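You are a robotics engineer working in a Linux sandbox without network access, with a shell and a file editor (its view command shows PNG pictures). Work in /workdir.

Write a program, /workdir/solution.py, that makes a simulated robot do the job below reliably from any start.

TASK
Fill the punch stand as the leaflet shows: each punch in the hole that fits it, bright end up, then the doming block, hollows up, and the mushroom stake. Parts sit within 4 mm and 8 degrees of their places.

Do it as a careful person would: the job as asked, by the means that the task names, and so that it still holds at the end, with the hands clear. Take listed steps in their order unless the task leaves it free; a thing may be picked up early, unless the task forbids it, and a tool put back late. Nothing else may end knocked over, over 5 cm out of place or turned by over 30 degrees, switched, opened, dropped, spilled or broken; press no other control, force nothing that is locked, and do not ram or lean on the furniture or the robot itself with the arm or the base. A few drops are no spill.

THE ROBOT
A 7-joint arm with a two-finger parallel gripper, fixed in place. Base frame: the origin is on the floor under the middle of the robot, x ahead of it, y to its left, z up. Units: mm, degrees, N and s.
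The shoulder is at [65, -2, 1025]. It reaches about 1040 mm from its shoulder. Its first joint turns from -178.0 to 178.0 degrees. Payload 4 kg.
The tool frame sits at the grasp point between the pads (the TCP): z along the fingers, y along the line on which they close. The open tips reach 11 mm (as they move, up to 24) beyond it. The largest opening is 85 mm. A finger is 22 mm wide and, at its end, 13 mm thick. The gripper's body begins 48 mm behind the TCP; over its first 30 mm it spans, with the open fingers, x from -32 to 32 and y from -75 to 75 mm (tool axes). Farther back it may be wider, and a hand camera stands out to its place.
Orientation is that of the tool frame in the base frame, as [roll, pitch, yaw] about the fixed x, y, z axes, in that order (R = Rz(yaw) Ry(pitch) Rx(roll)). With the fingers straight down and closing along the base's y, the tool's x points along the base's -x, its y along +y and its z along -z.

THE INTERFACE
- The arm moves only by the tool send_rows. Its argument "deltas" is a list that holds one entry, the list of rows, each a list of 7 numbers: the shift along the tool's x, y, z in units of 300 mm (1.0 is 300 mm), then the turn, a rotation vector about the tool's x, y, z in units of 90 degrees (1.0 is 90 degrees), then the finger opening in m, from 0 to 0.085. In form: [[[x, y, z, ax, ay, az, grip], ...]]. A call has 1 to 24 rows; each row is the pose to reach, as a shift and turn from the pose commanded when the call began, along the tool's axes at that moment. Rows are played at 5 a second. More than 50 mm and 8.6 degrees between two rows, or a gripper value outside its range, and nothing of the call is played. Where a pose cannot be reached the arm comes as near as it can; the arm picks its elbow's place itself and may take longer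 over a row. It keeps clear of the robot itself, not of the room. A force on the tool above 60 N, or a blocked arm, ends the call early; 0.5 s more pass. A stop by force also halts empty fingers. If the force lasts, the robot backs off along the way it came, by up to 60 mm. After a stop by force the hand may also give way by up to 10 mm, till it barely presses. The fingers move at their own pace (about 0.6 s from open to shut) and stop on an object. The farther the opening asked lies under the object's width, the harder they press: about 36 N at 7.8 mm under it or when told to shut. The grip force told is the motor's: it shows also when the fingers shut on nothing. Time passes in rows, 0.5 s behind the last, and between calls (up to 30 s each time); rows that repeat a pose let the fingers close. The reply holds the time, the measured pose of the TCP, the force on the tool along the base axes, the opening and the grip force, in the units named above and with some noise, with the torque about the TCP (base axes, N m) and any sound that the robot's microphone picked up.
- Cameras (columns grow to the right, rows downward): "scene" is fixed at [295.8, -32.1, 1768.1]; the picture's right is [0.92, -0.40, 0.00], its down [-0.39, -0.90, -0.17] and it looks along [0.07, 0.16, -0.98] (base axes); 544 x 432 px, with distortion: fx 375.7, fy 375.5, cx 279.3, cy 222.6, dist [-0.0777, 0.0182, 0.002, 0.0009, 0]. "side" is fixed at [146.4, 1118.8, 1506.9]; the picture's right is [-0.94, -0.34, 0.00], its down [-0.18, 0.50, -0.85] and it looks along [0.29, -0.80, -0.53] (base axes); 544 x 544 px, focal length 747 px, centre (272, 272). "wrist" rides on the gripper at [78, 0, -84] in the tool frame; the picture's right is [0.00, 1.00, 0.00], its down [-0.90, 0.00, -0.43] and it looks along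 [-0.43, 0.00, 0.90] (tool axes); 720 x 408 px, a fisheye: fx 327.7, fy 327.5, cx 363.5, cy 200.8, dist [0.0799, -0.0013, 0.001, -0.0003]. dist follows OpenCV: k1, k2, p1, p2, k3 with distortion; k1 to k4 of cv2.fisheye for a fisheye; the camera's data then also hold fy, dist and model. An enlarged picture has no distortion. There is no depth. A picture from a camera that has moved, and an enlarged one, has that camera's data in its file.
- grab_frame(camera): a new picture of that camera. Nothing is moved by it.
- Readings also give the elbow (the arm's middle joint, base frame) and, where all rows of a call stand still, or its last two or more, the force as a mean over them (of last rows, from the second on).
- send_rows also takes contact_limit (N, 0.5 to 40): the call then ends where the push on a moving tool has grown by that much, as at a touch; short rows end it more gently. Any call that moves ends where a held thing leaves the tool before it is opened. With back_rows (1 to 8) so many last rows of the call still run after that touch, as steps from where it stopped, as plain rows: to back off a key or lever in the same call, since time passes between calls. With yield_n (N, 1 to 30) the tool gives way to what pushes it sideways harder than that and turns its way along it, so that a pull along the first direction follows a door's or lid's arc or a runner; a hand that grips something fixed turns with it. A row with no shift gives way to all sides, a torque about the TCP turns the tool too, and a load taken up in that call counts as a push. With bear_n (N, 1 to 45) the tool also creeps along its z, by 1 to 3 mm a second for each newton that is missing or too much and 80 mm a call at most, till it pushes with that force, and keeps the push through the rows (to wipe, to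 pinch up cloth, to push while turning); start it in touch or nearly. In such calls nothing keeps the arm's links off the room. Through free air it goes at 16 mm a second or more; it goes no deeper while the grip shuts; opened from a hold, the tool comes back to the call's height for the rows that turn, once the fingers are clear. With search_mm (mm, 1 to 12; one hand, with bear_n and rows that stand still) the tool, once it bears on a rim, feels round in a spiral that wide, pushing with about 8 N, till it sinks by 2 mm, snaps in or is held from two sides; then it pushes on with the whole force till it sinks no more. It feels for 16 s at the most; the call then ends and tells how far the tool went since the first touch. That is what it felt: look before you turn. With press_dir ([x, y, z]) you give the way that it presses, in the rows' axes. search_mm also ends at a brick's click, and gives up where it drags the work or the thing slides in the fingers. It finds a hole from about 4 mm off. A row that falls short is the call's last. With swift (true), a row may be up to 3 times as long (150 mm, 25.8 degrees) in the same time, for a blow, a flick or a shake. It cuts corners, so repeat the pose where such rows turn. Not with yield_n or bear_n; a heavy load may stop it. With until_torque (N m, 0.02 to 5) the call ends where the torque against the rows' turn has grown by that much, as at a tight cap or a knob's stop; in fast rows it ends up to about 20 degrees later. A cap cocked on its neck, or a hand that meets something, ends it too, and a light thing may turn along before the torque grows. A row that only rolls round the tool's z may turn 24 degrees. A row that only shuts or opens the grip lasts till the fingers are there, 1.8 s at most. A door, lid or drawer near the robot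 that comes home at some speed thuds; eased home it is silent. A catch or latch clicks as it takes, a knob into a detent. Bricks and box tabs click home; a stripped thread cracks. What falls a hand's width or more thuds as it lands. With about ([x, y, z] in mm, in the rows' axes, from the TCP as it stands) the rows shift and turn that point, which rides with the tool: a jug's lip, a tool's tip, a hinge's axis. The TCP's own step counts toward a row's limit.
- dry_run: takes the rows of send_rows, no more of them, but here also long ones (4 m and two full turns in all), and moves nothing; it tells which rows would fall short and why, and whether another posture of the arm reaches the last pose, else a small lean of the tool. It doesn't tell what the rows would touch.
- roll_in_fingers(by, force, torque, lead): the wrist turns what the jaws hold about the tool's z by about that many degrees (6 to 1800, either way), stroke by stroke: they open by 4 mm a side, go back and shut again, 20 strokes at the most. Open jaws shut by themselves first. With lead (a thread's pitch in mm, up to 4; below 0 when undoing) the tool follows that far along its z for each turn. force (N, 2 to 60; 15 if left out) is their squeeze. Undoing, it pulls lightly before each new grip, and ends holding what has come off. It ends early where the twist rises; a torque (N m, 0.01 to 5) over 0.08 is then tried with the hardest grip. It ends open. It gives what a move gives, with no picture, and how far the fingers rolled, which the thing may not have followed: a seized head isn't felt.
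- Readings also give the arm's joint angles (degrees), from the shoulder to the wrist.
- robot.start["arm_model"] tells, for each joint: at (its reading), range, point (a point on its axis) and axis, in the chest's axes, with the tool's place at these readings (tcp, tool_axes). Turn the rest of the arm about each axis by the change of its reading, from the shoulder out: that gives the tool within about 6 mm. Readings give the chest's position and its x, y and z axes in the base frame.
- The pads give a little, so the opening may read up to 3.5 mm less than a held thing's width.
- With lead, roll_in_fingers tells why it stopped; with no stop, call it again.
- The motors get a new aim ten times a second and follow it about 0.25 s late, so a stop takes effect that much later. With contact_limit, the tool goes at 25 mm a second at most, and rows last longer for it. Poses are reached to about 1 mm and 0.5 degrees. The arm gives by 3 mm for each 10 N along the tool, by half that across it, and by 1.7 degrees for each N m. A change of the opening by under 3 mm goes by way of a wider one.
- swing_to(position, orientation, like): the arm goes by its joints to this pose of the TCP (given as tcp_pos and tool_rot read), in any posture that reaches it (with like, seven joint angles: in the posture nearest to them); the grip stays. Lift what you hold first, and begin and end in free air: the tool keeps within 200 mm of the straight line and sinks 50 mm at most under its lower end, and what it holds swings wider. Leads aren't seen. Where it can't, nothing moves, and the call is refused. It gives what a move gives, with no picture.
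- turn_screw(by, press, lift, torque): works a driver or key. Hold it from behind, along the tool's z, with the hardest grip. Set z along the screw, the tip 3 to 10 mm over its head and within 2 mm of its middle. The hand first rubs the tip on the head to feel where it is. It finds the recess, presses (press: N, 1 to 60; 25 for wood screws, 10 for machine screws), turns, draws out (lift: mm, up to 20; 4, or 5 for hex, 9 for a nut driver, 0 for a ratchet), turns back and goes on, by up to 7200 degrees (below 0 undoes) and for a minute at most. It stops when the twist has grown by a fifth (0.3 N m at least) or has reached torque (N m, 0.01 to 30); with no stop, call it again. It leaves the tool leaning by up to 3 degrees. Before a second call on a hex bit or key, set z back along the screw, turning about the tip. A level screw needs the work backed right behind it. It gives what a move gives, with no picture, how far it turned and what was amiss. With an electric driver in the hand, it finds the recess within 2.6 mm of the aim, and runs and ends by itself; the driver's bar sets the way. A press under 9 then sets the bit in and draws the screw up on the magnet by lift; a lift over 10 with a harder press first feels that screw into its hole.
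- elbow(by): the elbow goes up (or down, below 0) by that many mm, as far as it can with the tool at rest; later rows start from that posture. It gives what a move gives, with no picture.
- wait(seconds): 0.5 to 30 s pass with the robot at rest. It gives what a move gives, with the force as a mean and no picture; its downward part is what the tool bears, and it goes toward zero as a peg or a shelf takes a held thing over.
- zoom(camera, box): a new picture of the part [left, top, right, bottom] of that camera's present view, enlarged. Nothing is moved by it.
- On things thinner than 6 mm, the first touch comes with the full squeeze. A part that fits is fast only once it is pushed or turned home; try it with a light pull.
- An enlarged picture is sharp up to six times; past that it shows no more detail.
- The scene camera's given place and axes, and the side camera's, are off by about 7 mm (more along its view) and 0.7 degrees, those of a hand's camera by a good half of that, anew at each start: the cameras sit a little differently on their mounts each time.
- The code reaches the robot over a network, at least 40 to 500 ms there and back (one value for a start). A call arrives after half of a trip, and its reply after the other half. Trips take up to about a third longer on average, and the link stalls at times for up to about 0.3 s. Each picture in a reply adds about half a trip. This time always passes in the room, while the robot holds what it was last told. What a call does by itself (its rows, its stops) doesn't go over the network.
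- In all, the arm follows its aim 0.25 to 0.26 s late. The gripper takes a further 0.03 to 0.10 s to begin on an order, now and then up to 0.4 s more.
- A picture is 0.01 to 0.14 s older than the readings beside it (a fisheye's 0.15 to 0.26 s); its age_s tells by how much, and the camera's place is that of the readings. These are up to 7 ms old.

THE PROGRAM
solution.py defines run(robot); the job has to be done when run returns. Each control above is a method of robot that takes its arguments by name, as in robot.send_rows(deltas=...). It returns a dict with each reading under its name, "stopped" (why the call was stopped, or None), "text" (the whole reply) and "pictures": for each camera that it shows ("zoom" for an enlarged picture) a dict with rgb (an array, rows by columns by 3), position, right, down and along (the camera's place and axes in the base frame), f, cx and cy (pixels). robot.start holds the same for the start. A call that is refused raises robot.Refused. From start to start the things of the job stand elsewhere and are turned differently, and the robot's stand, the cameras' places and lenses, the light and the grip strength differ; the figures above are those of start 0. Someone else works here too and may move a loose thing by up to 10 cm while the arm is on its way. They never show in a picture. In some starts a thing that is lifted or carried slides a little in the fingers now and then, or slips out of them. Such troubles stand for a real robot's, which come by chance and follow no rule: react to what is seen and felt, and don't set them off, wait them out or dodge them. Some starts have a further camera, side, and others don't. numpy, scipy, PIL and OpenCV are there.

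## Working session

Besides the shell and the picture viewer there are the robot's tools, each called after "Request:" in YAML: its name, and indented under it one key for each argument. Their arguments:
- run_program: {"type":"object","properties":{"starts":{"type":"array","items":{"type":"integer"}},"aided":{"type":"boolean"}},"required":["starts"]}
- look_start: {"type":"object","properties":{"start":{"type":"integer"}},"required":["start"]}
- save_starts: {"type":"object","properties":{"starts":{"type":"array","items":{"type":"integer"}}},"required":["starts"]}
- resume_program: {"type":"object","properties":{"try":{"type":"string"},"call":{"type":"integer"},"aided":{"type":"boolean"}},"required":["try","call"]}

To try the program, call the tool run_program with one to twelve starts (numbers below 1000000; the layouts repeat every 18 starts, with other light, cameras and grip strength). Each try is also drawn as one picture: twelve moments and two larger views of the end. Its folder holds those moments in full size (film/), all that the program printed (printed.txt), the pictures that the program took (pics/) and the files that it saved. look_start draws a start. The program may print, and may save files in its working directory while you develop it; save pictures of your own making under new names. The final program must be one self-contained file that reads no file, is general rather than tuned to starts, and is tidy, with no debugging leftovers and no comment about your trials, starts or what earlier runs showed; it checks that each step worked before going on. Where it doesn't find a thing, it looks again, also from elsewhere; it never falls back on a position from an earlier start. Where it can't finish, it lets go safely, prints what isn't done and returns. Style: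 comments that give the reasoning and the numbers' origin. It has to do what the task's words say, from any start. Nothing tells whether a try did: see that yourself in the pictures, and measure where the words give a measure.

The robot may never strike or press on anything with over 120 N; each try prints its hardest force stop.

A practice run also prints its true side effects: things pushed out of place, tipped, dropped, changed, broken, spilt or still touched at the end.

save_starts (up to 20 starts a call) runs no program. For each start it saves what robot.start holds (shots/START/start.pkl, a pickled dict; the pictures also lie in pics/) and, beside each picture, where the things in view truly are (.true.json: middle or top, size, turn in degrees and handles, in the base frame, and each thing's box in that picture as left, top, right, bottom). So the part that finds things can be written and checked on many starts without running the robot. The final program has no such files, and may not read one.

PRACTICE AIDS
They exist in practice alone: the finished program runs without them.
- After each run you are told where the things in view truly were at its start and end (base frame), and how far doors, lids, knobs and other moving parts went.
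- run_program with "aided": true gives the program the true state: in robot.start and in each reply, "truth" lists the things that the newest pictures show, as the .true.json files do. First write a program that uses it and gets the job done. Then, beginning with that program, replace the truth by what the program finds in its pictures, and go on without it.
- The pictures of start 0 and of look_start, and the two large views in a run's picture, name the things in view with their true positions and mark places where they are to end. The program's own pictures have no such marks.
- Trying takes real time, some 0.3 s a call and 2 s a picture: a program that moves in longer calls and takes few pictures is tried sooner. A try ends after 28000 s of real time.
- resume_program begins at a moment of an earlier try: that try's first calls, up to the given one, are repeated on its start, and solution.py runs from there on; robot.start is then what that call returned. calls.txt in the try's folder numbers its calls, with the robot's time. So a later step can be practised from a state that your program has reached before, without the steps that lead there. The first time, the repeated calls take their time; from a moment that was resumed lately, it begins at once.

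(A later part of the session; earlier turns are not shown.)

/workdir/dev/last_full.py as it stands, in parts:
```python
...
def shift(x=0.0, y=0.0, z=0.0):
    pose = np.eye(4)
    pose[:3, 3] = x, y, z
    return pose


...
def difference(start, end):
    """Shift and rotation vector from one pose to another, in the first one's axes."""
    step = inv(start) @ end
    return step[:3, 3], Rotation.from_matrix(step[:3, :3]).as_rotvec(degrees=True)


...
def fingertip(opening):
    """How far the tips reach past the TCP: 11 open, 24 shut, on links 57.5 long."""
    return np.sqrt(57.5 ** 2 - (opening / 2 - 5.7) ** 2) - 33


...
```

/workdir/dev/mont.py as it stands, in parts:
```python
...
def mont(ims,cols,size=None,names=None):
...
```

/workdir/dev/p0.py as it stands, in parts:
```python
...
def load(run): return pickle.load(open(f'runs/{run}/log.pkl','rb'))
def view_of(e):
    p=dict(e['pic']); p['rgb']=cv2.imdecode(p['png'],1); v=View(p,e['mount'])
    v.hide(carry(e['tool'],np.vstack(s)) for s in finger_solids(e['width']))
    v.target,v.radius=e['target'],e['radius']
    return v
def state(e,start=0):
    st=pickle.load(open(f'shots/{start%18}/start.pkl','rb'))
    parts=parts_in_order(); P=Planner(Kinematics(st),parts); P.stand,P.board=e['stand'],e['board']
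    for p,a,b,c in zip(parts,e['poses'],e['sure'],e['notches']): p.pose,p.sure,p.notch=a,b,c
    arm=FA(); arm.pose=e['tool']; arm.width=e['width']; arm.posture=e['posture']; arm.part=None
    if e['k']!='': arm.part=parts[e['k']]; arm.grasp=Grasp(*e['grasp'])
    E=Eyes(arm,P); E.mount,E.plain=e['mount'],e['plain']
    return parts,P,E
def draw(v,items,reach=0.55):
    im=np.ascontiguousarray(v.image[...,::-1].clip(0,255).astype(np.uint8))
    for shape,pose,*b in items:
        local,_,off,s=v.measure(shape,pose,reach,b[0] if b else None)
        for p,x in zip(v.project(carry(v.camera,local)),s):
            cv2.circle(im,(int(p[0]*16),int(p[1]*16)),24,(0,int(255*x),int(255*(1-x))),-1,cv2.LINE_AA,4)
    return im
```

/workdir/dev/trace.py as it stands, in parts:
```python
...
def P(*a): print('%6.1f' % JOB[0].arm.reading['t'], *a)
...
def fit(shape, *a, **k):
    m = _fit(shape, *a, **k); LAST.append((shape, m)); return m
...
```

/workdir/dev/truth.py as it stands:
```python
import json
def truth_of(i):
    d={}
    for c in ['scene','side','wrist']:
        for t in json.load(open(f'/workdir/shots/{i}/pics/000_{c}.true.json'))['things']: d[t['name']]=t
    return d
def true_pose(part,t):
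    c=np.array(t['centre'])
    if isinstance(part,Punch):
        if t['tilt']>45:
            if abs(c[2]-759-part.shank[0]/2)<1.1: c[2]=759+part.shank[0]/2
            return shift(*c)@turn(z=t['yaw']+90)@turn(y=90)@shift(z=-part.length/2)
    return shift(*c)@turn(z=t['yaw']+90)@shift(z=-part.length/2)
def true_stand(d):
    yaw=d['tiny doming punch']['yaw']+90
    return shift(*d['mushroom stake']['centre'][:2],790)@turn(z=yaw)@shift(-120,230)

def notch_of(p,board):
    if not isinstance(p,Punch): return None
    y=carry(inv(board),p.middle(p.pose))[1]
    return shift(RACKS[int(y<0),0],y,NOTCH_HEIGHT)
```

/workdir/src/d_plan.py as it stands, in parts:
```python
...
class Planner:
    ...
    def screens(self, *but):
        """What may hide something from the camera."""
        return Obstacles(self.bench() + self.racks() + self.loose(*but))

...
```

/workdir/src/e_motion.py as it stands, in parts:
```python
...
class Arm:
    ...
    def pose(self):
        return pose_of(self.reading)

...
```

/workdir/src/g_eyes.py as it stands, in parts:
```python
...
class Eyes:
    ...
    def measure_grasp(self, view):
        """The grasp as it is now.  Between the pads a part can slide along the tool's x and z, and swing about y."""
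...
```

```bash
cd /workdir && grep -A22 "611.3" runs/010_start50/printed.txt | cut -c1-220; grep -h "grasp #" runs/010_start*/printed.txt | awk '{ if ($4>1) print }' | cut -c1-200
```

```text
 611.3   confirm #39 NO 0.4 -1 [ 1.4 -0.4  1.2] [ 0.2  0.1 -0.1] err [-0.5 -0.6  1.2] tilt 90 yaw -135.0
slim planisher: it does not seem to lie as it did
 637.8 recognise #40 [ 333.5 -372.6  770.2] 42 fits 6 s
          slim planish [(225, 0.94, 130), (225, 0.94, 130)] at [ 334.2 -372.   762.8] board [ -53.2 -278.7   17.7] axis [ 1. -0. -0.] sure True err [0.2 0.  0.8] tilt 90 yaw -135.0
 637.8 PLAN slim planisher REST (0, 72, False, False) tip [ 6.6 38.5] cost 0.3 short 0.0 [-47.  49.  12.  74.  -8.  76.  15.] [ 17.  59.  12.  59.   5.  53. 121.] 8 s
 669.1   confirm #42 ok 0.88 85 [ 0.6  0.1 -0.3] [ 0.  -0.3 -0.1] err [0.2 0.  0.8] tilt 90 yaw -135.0
 680.3   lifted w 16.1 of 16 [-1.2 -0.  -0.2] [ 0.  -0.1  0. ]
 687.8   ! Slip swing_to it slipped out of the fingers since 685.6 [585.2, -115.6, 903.3] [-4. 41.  9. 74. -1. 70. 78.] [-4. 41.  9. 74. -0. 70. 78.] [587.459844644977, -112.46936146899753, 903.8545111771941]
slim planisher: it slipped out of the fingers
 703.5 recognise #43 [ 584.8 -114.2  770.2] 68 fits 8 s
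          slim planish [(124, 0.77, 96), (124, 0.77, 96)] at [ 508.9 -178.1  795. ] board [-65.9 -18.1  49.8] axis [-0.   1.  -0.1] sure True err [3.9 3.9 2. ] tilt 90 yaw -44.0
 703.5 PLAN slim planisher REST (0, 90, False, 26) tip [ 2. 37.] cost 2.3 short 0.0 [-10.  35.  13.  92.  -3.  56.  68.] [  5.  69.   3.  31.  -3.  80. 131.] 11 s
 727.7   confirm #45 ok 0.68 57 [0.2 0.3 0.5] [-0.2  0.  -0. ] err [3.9 3.9 2. ] tilt 90 yaw -44.0
 738.9   lifted w 16.1 of 16 [ 0.2  0.  -0.9] [0.  0.1 0. ]
 748.2   grasp #46 85 q0 0.48 best 0.92 [ 9.5  0.3 -3.3] [-0.2 -4.7  0.1] w 16.1 err [-4.   4.5  2.2] t -> err [ 0.9 -0.9 -1.3] tilt 85 yaw 45.0
 748.2 REPLAN slim planisher REST (0, 90, False, 26) tip [-2.3 44.7] cost 2.3 short 0.0 [  5.  69.   2.  31.  -2.  79. 132.] [  8.  64.   4.  42.   0.  71. 129.] 8 s
 761.4   grasp #47 1 q0 0.91 best 0.91 [-0.3  0.2  0.4] [-0.1 -0.2  0.1] w 16.1 err [ 1.4 -1.5 -0.9] t -> err [ 0.9 -1.4 -0.5] tilt 89 yaw 45.0
 765.1   lowered True short 2.0 left [ 0.5 -0.5  2. ] F [0.4, 0.4, 0.1]
 782.4 recognise #48 [757.4  60.3 770.2] 18 fits 1 s
          slim planish [(168, 0.84, 101), (168, 0.84, 101)] at [757.4  61.5 762.9] board [-58.5 327.   17.5] axis [-1.  0. -0.] sure True err [-0.6  0.5  0.9] tilt 90 yaw 45.0
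 782.4 PLAN slim planisher seat (0, 35, False, False) tip [ 1.  28.3] cost 1.2 short 8.0 [ 24.  60. -11.  84.  85.  61.  43.] [ -17.   31.   -7.  123.  100.   22. -128.] 2 s
 795.3   confirm #50 ok 0.89 32 [0.5 0.1 0.1] [-0.2 -0.1  0.1] err [-0.6  0.5  0.9] tilt 90 yaw 45.0
 803.4   lifted w 16.0 of 16 [1.2 0.  0. ] [-0.  -0.1  0. ]
 628.8   grasp #35 85 q0 0.79 best 0.84 [ 2.6 -0.2 -1.8] [-0.1  8.4 -1. ] w 12.9 err [ 0.2 -0.4 -0.1] t -> err [ 0.2 -0.5 -5.3] tilt 0 yaw -90.0
 765.8   grasp #43 85 q0 0.66 best 0.72 [-0.1  0.   0. ] [ 0.   0.  -0.1] w 16.1 err [-0.3 -0.2 -0.4] t -> err [-0.3 -0.2 -0.4] tilt 0 yaw -90.0
 893.7   grasp #50 85 q0 0.77 best 0.89 [ 2.1 -0.2  0.6] [ 0.2 -1.7  0. ] w 22.3 err [ 1.  -0.3 -1.7] t -> err [ 2.   0.  -0.7] tilt 1 yaw -89.0
1144.0   grasp #63 85 q0 0.76 best 0.76 [ 0.3 -0.4  0.4] [ 0.2 -0.5 -0.3] w 6.8 err [-0.3 -0.1 -0.6] t -> err [-0.7 -0.5 -0.5] tilt 90 yaw -18.0
 703.5   grasp #45 85 q0 0.79 best 0.89 [ 1.  -0.2 -1.7] [-0.1  0.7 -0.1] w 22.2 err [-0.1  0.1  0.4] t -> err [ 1.1  0.3 -1.3] tilt 90 yaw 90.0
 524.2   grasp #28 85 q0 0.26 best 0.49 [0. 0. 0.] [ 0.  0. -0.] w 8.6 err [ 0.1 -0.4  0.5] t -> err [ 0.1 -0.4  0.5] tilt 0 yaw -90.0
 806.1   grasp #42 85 q0 0.25 best 0.65 [ 0. -0.  0.] [-0.  0. -0.] w 17.2 err [-0.  -0.2  0.2] t -> err [-0.  -0.2  0.2] tilt 0 yaw -68.0
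 879.4   grasp #45 85 q0 0.79 best 0.89 [ 0.6 -0.2 -1.4] [-0.   0.6 -0.2] w 22.0 err [0.6 0.4 0.4] tilt -> err [ 1.3  0.7 -1. ] tilt 90 yaw 90.0
 489.9   grasp #32 85 q0 0.65 best 0.69 [ 0.6 -0.1  0.4] [-0.   0.  -0.1] w 8.7 err [ 0.4  0.6 -0.3] t -> err [-0.1  0.  -0.5] tilt 0 yaw -45.0
 597.1   grasp #39 85 q0 0.56 best 0.80 [0. 0. 0.] [-0.  0. -0.] w 12.7 err [-0.2  0.4 -0.1] t -> err [-0.2  0.4 -0.1] tilt 1 yaw -45.0
 647.0   grasp #42 85 q0 0.68 best 0.91 [ 3.   0.3 -1.7] [-0.1  1.6 -0.1] w 16.0 err [-0.5 -0.5 -0.8] t -> err [ 2.   1.7 -2.4] tilt 90 yaw 135.0
 705.0   grasp #46 85 q0 0.74 best 0.83 [ 0.8 -0.   0.7] [-0.   0.6  0. ] w 15.8 err [ 0.5  0.1 -0.2] t -> err [-0.4 -0.7 -0.3] tilt 0 yaw -44.0
 760.8   grasp #49 85 q0 0.76 best 0.84 [ 3.9 -0.3  2. ] [-0.3  4.1 -0.7] w 21.8 err [ 0.  -0.   0.2] t -> err [-2.2 -2.6 -3.6] tilt 0 yaw -43.0
 858.5   grasp #54 85 q0 0.77 best 0.78 [ 0.1  0.1 -0.4] [ 0.2 -0.1  0.1] w 49.8 err [ 0.2  0.2 -0. ] t -> err [ 0.2  0.1 -0.4] tilt 1 yaw 45.0
 498.7   grasp #32 85 q0 0.42 best 0.93 [ 3.6  0.5 -0.1] [0.2 7.6 0.9] w 9.0 err [ 0.9 -0.9  2. ] t -> err [-0.2  0.8 -3.5] tilt 0 yaw -135.0
 567.3   grasp #36 85 q0 0.79 best 0.91 [-0.   0.2  0.7] [0.2 9.6 1.3] w 12.9 err [-1.6  1.7 -0.6] t -> err [-2.1  2.5 -2.6] tilt 1 yaw -135.0
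 748.2   grasp #46 85 q0 0.48 best 0.92 [ 9.5  0.3 -3.3] [-0.2 -4.7  0.1] w 16.1 err [-4.   4.5  2.2] t -> err [ 0.9 -0.9 -1.3] tilt 85 yaw 45.0
 821.1   grasp #51 85 q0 0.56 best 0.61 [ 0. -0.  0.] [-0. -0.  0.] w 16.0 err [-0.4  0.4  0.3] t -> err [-0.4  0.4  0.3] tilt 0 yaw -134.0
1030.7   grasp #66 85 q0 0.77 best 0.95 [ 2.9  0.4 -4.4] [ 1.   0.2 -1.2] w 41.5 err [ 1.1 -0.6  1.4] t -> err [-1.3  1.3 -3. ] tilt 2 yaw -139.0
```

```bash
cd /workdir && sed -n '116,146p' runs/010_start37/printed.txt | grep -v "tiny\|small\|medium\|big\|liner\|block\|mushroom" | cut -c1-220; grep -A8 "start41" /dev/null; grep -B9 "794.3" runs/010_start41/printed.txt | cut -c1-200
cat > dev/p6.py <<'E'
exec(open('dev/p0.py').read())
ims=[];names=[]
for a in sys.argv[1:]:
    run,i=a.split(':'); i=int(i); L=load(run if '_' in run else '010_start'+run)
    e=L[i]; parts,P,E=state(e); part=E.arm.part; v=view_of(e); sc=P.screens(part)
    pads=E.arm.pose@shift(z=fingertip(E.arm.width)-9)
    m0=fit(part,part.pose,[v],1.5,(1,0.5,1,0.7,1,1),sc,pads)
    g=E.measure_grasp(v); pose=E.arm.pose@inv(g.pose)
    print(a,round(m0.score),round(m0.quality,2),difference(part.pose,m0.pose),difference(part.pose,pose))
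    ims+=[draw(v,[(part,m0.pose,sc)])[80:640,160:560],draw(v,[(part,pose,sc)])[80:640,160:560]]; names+=[f'{a} first',f'best']
cv2.imwrite('v/a.png',mont(ims,6,330,names))
E
export OMP_NUM_THREADS=1 OPENBLAS_NUM_THREADS=1; python3 dev/p6.py 37:35 50:32 50:36 46:49 46:42 41:28 41:42 50:66 50:51
```

```text
1036.0   lifted w 41.8 of 42 [-0.5  0.  -0.2] [0.  0.1 0. ]
1043.3   grasp #58 1 q0 0.88 best 0.88 [ 0.9 -0.3 -1. ] [-1.  -0.6  0.1] w 41.8 err [ 0.1 -0.4 -0.5] t -> err [-0.3 -0.  -1.6] tilt 1 yaw -90.0
1043.3   stand ok 0.9 101 [ 0.5 -0.  -0. ]
1050.2   lowered True short 0.0 left [ 0.3  0.3 -1.1] F [0.4, -0.1, -1.5]
1056.4   confirm #59 ok 0.72 38 [ 0.4 -0.5 -0.7] [ 0.1 -0.   0. ] err [-0.9 -1.   0.5] tilt 0 yaw -90.0
1072.5 recognise #60 [526.9 202.2 815.2] 320 fits 31 s
          slim planish [(59, 0.86, 29), (59, 0.85, 29)] at [527.9 187.2 806.9] board [-23.9 -15.3  61.6] axis [-0.  0.  1.] sure True err [-0.1 -0.8  0.9] tilt 0 yaw -90.0
          broad planis [(63, 0.76, 51), (63, 0.76, 51)] at [528.2 126.5 809.3] board [-23.8 -75.9  64. ] axis [-0.  0.  1.] sure True err [ 0.2 -0.5  0.3] tilt 0 yaw -90.0
1072.5 PLAN slim planisher REST (90, 24, True, False) tip [-0.  40.5] cost 1.2 short 4.0 [36. 47. -2. 72. 22. 77. 44.] [  73.   66.   -5.   84.   92.   66. -146.] 6 s
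1113.8   confirm #62 ok 0.89 41 [-0.2 -0.2 -0.3] [ 0.2 -0.4  0.3] err [-0.1 -0.8  0.9] tilt 0 yaw -90.0
1123.5   lifted w 6.8 of 7 [-0.3  0.  -0.1] [-0. -0. -0.]
1144.0   grasp #63 85 q0 0.76 best 0.76 [ 0.3 -0.4  0.4] [ 0.2 -0.5 -0.3] w 6.8 err [-0.3 -0.1 -0.6] t -> err [-0.7 -0.5 -0.5] tilt 90 yaw -18.0
1151.9   lowered True short 4.0 left [-0.1 -0.   4. ] F [-0.5, -0.7, 0.0]
1182.2 recognise #64 [492.9 527.8 770.2] 18 fits 1 s
          slim planish [(151, 0.9, 108), (150, 0.89, 107)] at [493.1 527.9 767.9] board [-57.5 325.6  22.8] axis [-1. -0.  0.] sure True err [ 0.1 -0.1  0.9] tilt 90 yaw 0.0
1201.3 recognise #66 [570.7 177.2 770.2] 12 fits 1 s
1201.3 PLAN slim planisher seat (270, 24, True, False) tip [-0.  32.5] cost 1.0 short 10.0 [  77.   65.   -7.   86.   89.   69. -147.] [32. 47. -4. 77. 24. 73. 44.] 2 s
1217.0   confirm #68 ok 0.81 61 [ 0.3 -0.4  0.6] [ 0.  -0.1 -0.1] err [ 0.1 -0.1  0.9] tilt 90 yaw 0.0
1229.3   lifted w 6.7 of 7 [-0.1  0.  -0.3] [-0.  -0.1 -0. ]
1250.0   grasp #69 1 q0 0.91 best 0.91 [ 0.4 -0.5  0.1] [-0.1 -0.1  0. ] w 6.7 err [-0.6  0.6  0.3] t -> err [-0.1  0.3  0.5] tilt 0 yaw -90.0
1250.0   stand ok 0.92 52 [ 0.3  0.6 -0. ]
1253.5   lowered True short 10.0 left [ 1.   0.7 10.2] F [-0.1, -1.0, -1.2]
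 696.4   confirm #37 ok 0.98 118 [ 0.7 -0.7 -0.2] [-0.  -0.4  0.1] err [-0.6  0.4  0.1] tilt 90 yaw -90.0
 709.3   lifted w 15.8 of 16 [-0.8  0.  -1.1] [ 0.  -0.1 -0. ]
 725.4   grasp #38 1 q0 0.82 best 0.82 [ 1.4 -0.3  0.3] [-0.1 -0.5 -0.2] w 15.8 err [-0.2 -0.2 -0.7] t -> err [ 1.   0.1 -0.4] tilt 90 yaw 90.0
 731.7   stop send_rows stopped in row 10: the force on the tool changed by as much as was asked; the commanded pose now lies on the r [494.4, -226.4, 778.5] F [-0.3, 0.4, 0.4] 
 731.7   lowered True short 0.0 left [0.2 0.1 4.1] F [-0.3, 0.4, 0.4]
 758.9 recognise #39 [ 493.2 -226.   769.9] 42 fits 5 s
          slim planish [(130, 0.73, 94), (128, 0.71, 92)] at [ 492.3 -225.7  764.9] board [ -60.3 -328.1   20.3] axis [-1. -0.  0.] sure True err [ 0.3  0.3 -0.1] tilt 90 yaw 91.0
 758.9 PLAN slim planisher seat (0, 35, False, False) tip [ 1.  30.3] cost 1.1 short 6.0 [ -80.   52.  -21.  138. -123.   43.   13.] [  1.  28. -22. 134. -54. -24.  41.] 2 s
 780.4   confirm #41 ok 0.74 22 [-0.3 -0.2 -0.2] [-0.2  0.4 -0. ] err [ 0.3  0.3 -0.1] tilt 90 yaw 91.0
 794.3   lifted w 17.2 of 16 [ 0.  -0.  -0.4] [0.  0.3 0. ]
37:35 43 0.79 (array([-0.6,  0.1,  0. ]), array([ 0.4,  0.3, -0. ])) (array([-6.6,  0.7, -4.7]), array([ 1. ,  8.4, -0.2]))
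50:32 3 0.44 (array([-0.1, -0.1,  0. ]), array([-0.8, -0. ,  0.1])) (array([-7.6, -0.3, -5.2]), array([-0.9,  7.7,  0.1]))
50:36 41 0.79 (array([1.2, 0.2, 0.7]), array([-0.5,  0. , -0. ])) (array([-8.4, -0.8, -1.3]), array([-1.3,  9.6,  0.2]))
46:49 57 0.77 (array([ 0.4, -0.7, -0.5]), array([-0. , -0.4,  0.1])) (array([-6.6,  0.4, -3.7]), array([0.7, 4.1, 0.1]))
46:42 41 0.68 (array([-1. ,  0.2, -1.2]), array([0.1, 0.2, 0. ])) (array([ 0.5,  0.4, -3.4]), array([0.1, 1.6, 0.1]))
41:28 3 0.26 (array([-0.1, -0. ,  0. ]), array([-0., -0.,  0.])) (array([0., 0., 0.]), array([0., 0., 0.]))
41:42 -3 0.24 (array([ 0.2,  0. , -0. ]), array([ 0. ,  0.1, -0. ])) (array([ 0.,  0., -0.]), array([ 0., -0.,  0.]))
50:66 43 0.77 (array([-1.8, -0.7, -1.7]), array([-0.4,  1. , -0.2])) (array([-3.2, -1.1, -4.4]), array([-1. ,  0.2, -1.2]))
50:51 7 0.49 (array([ 0.7, -0. , -0. ]), array([-0. ,  0.5,  0.1])) (array([ 0., -0.,  0.]), array([-0., -0.,  0.]))
```

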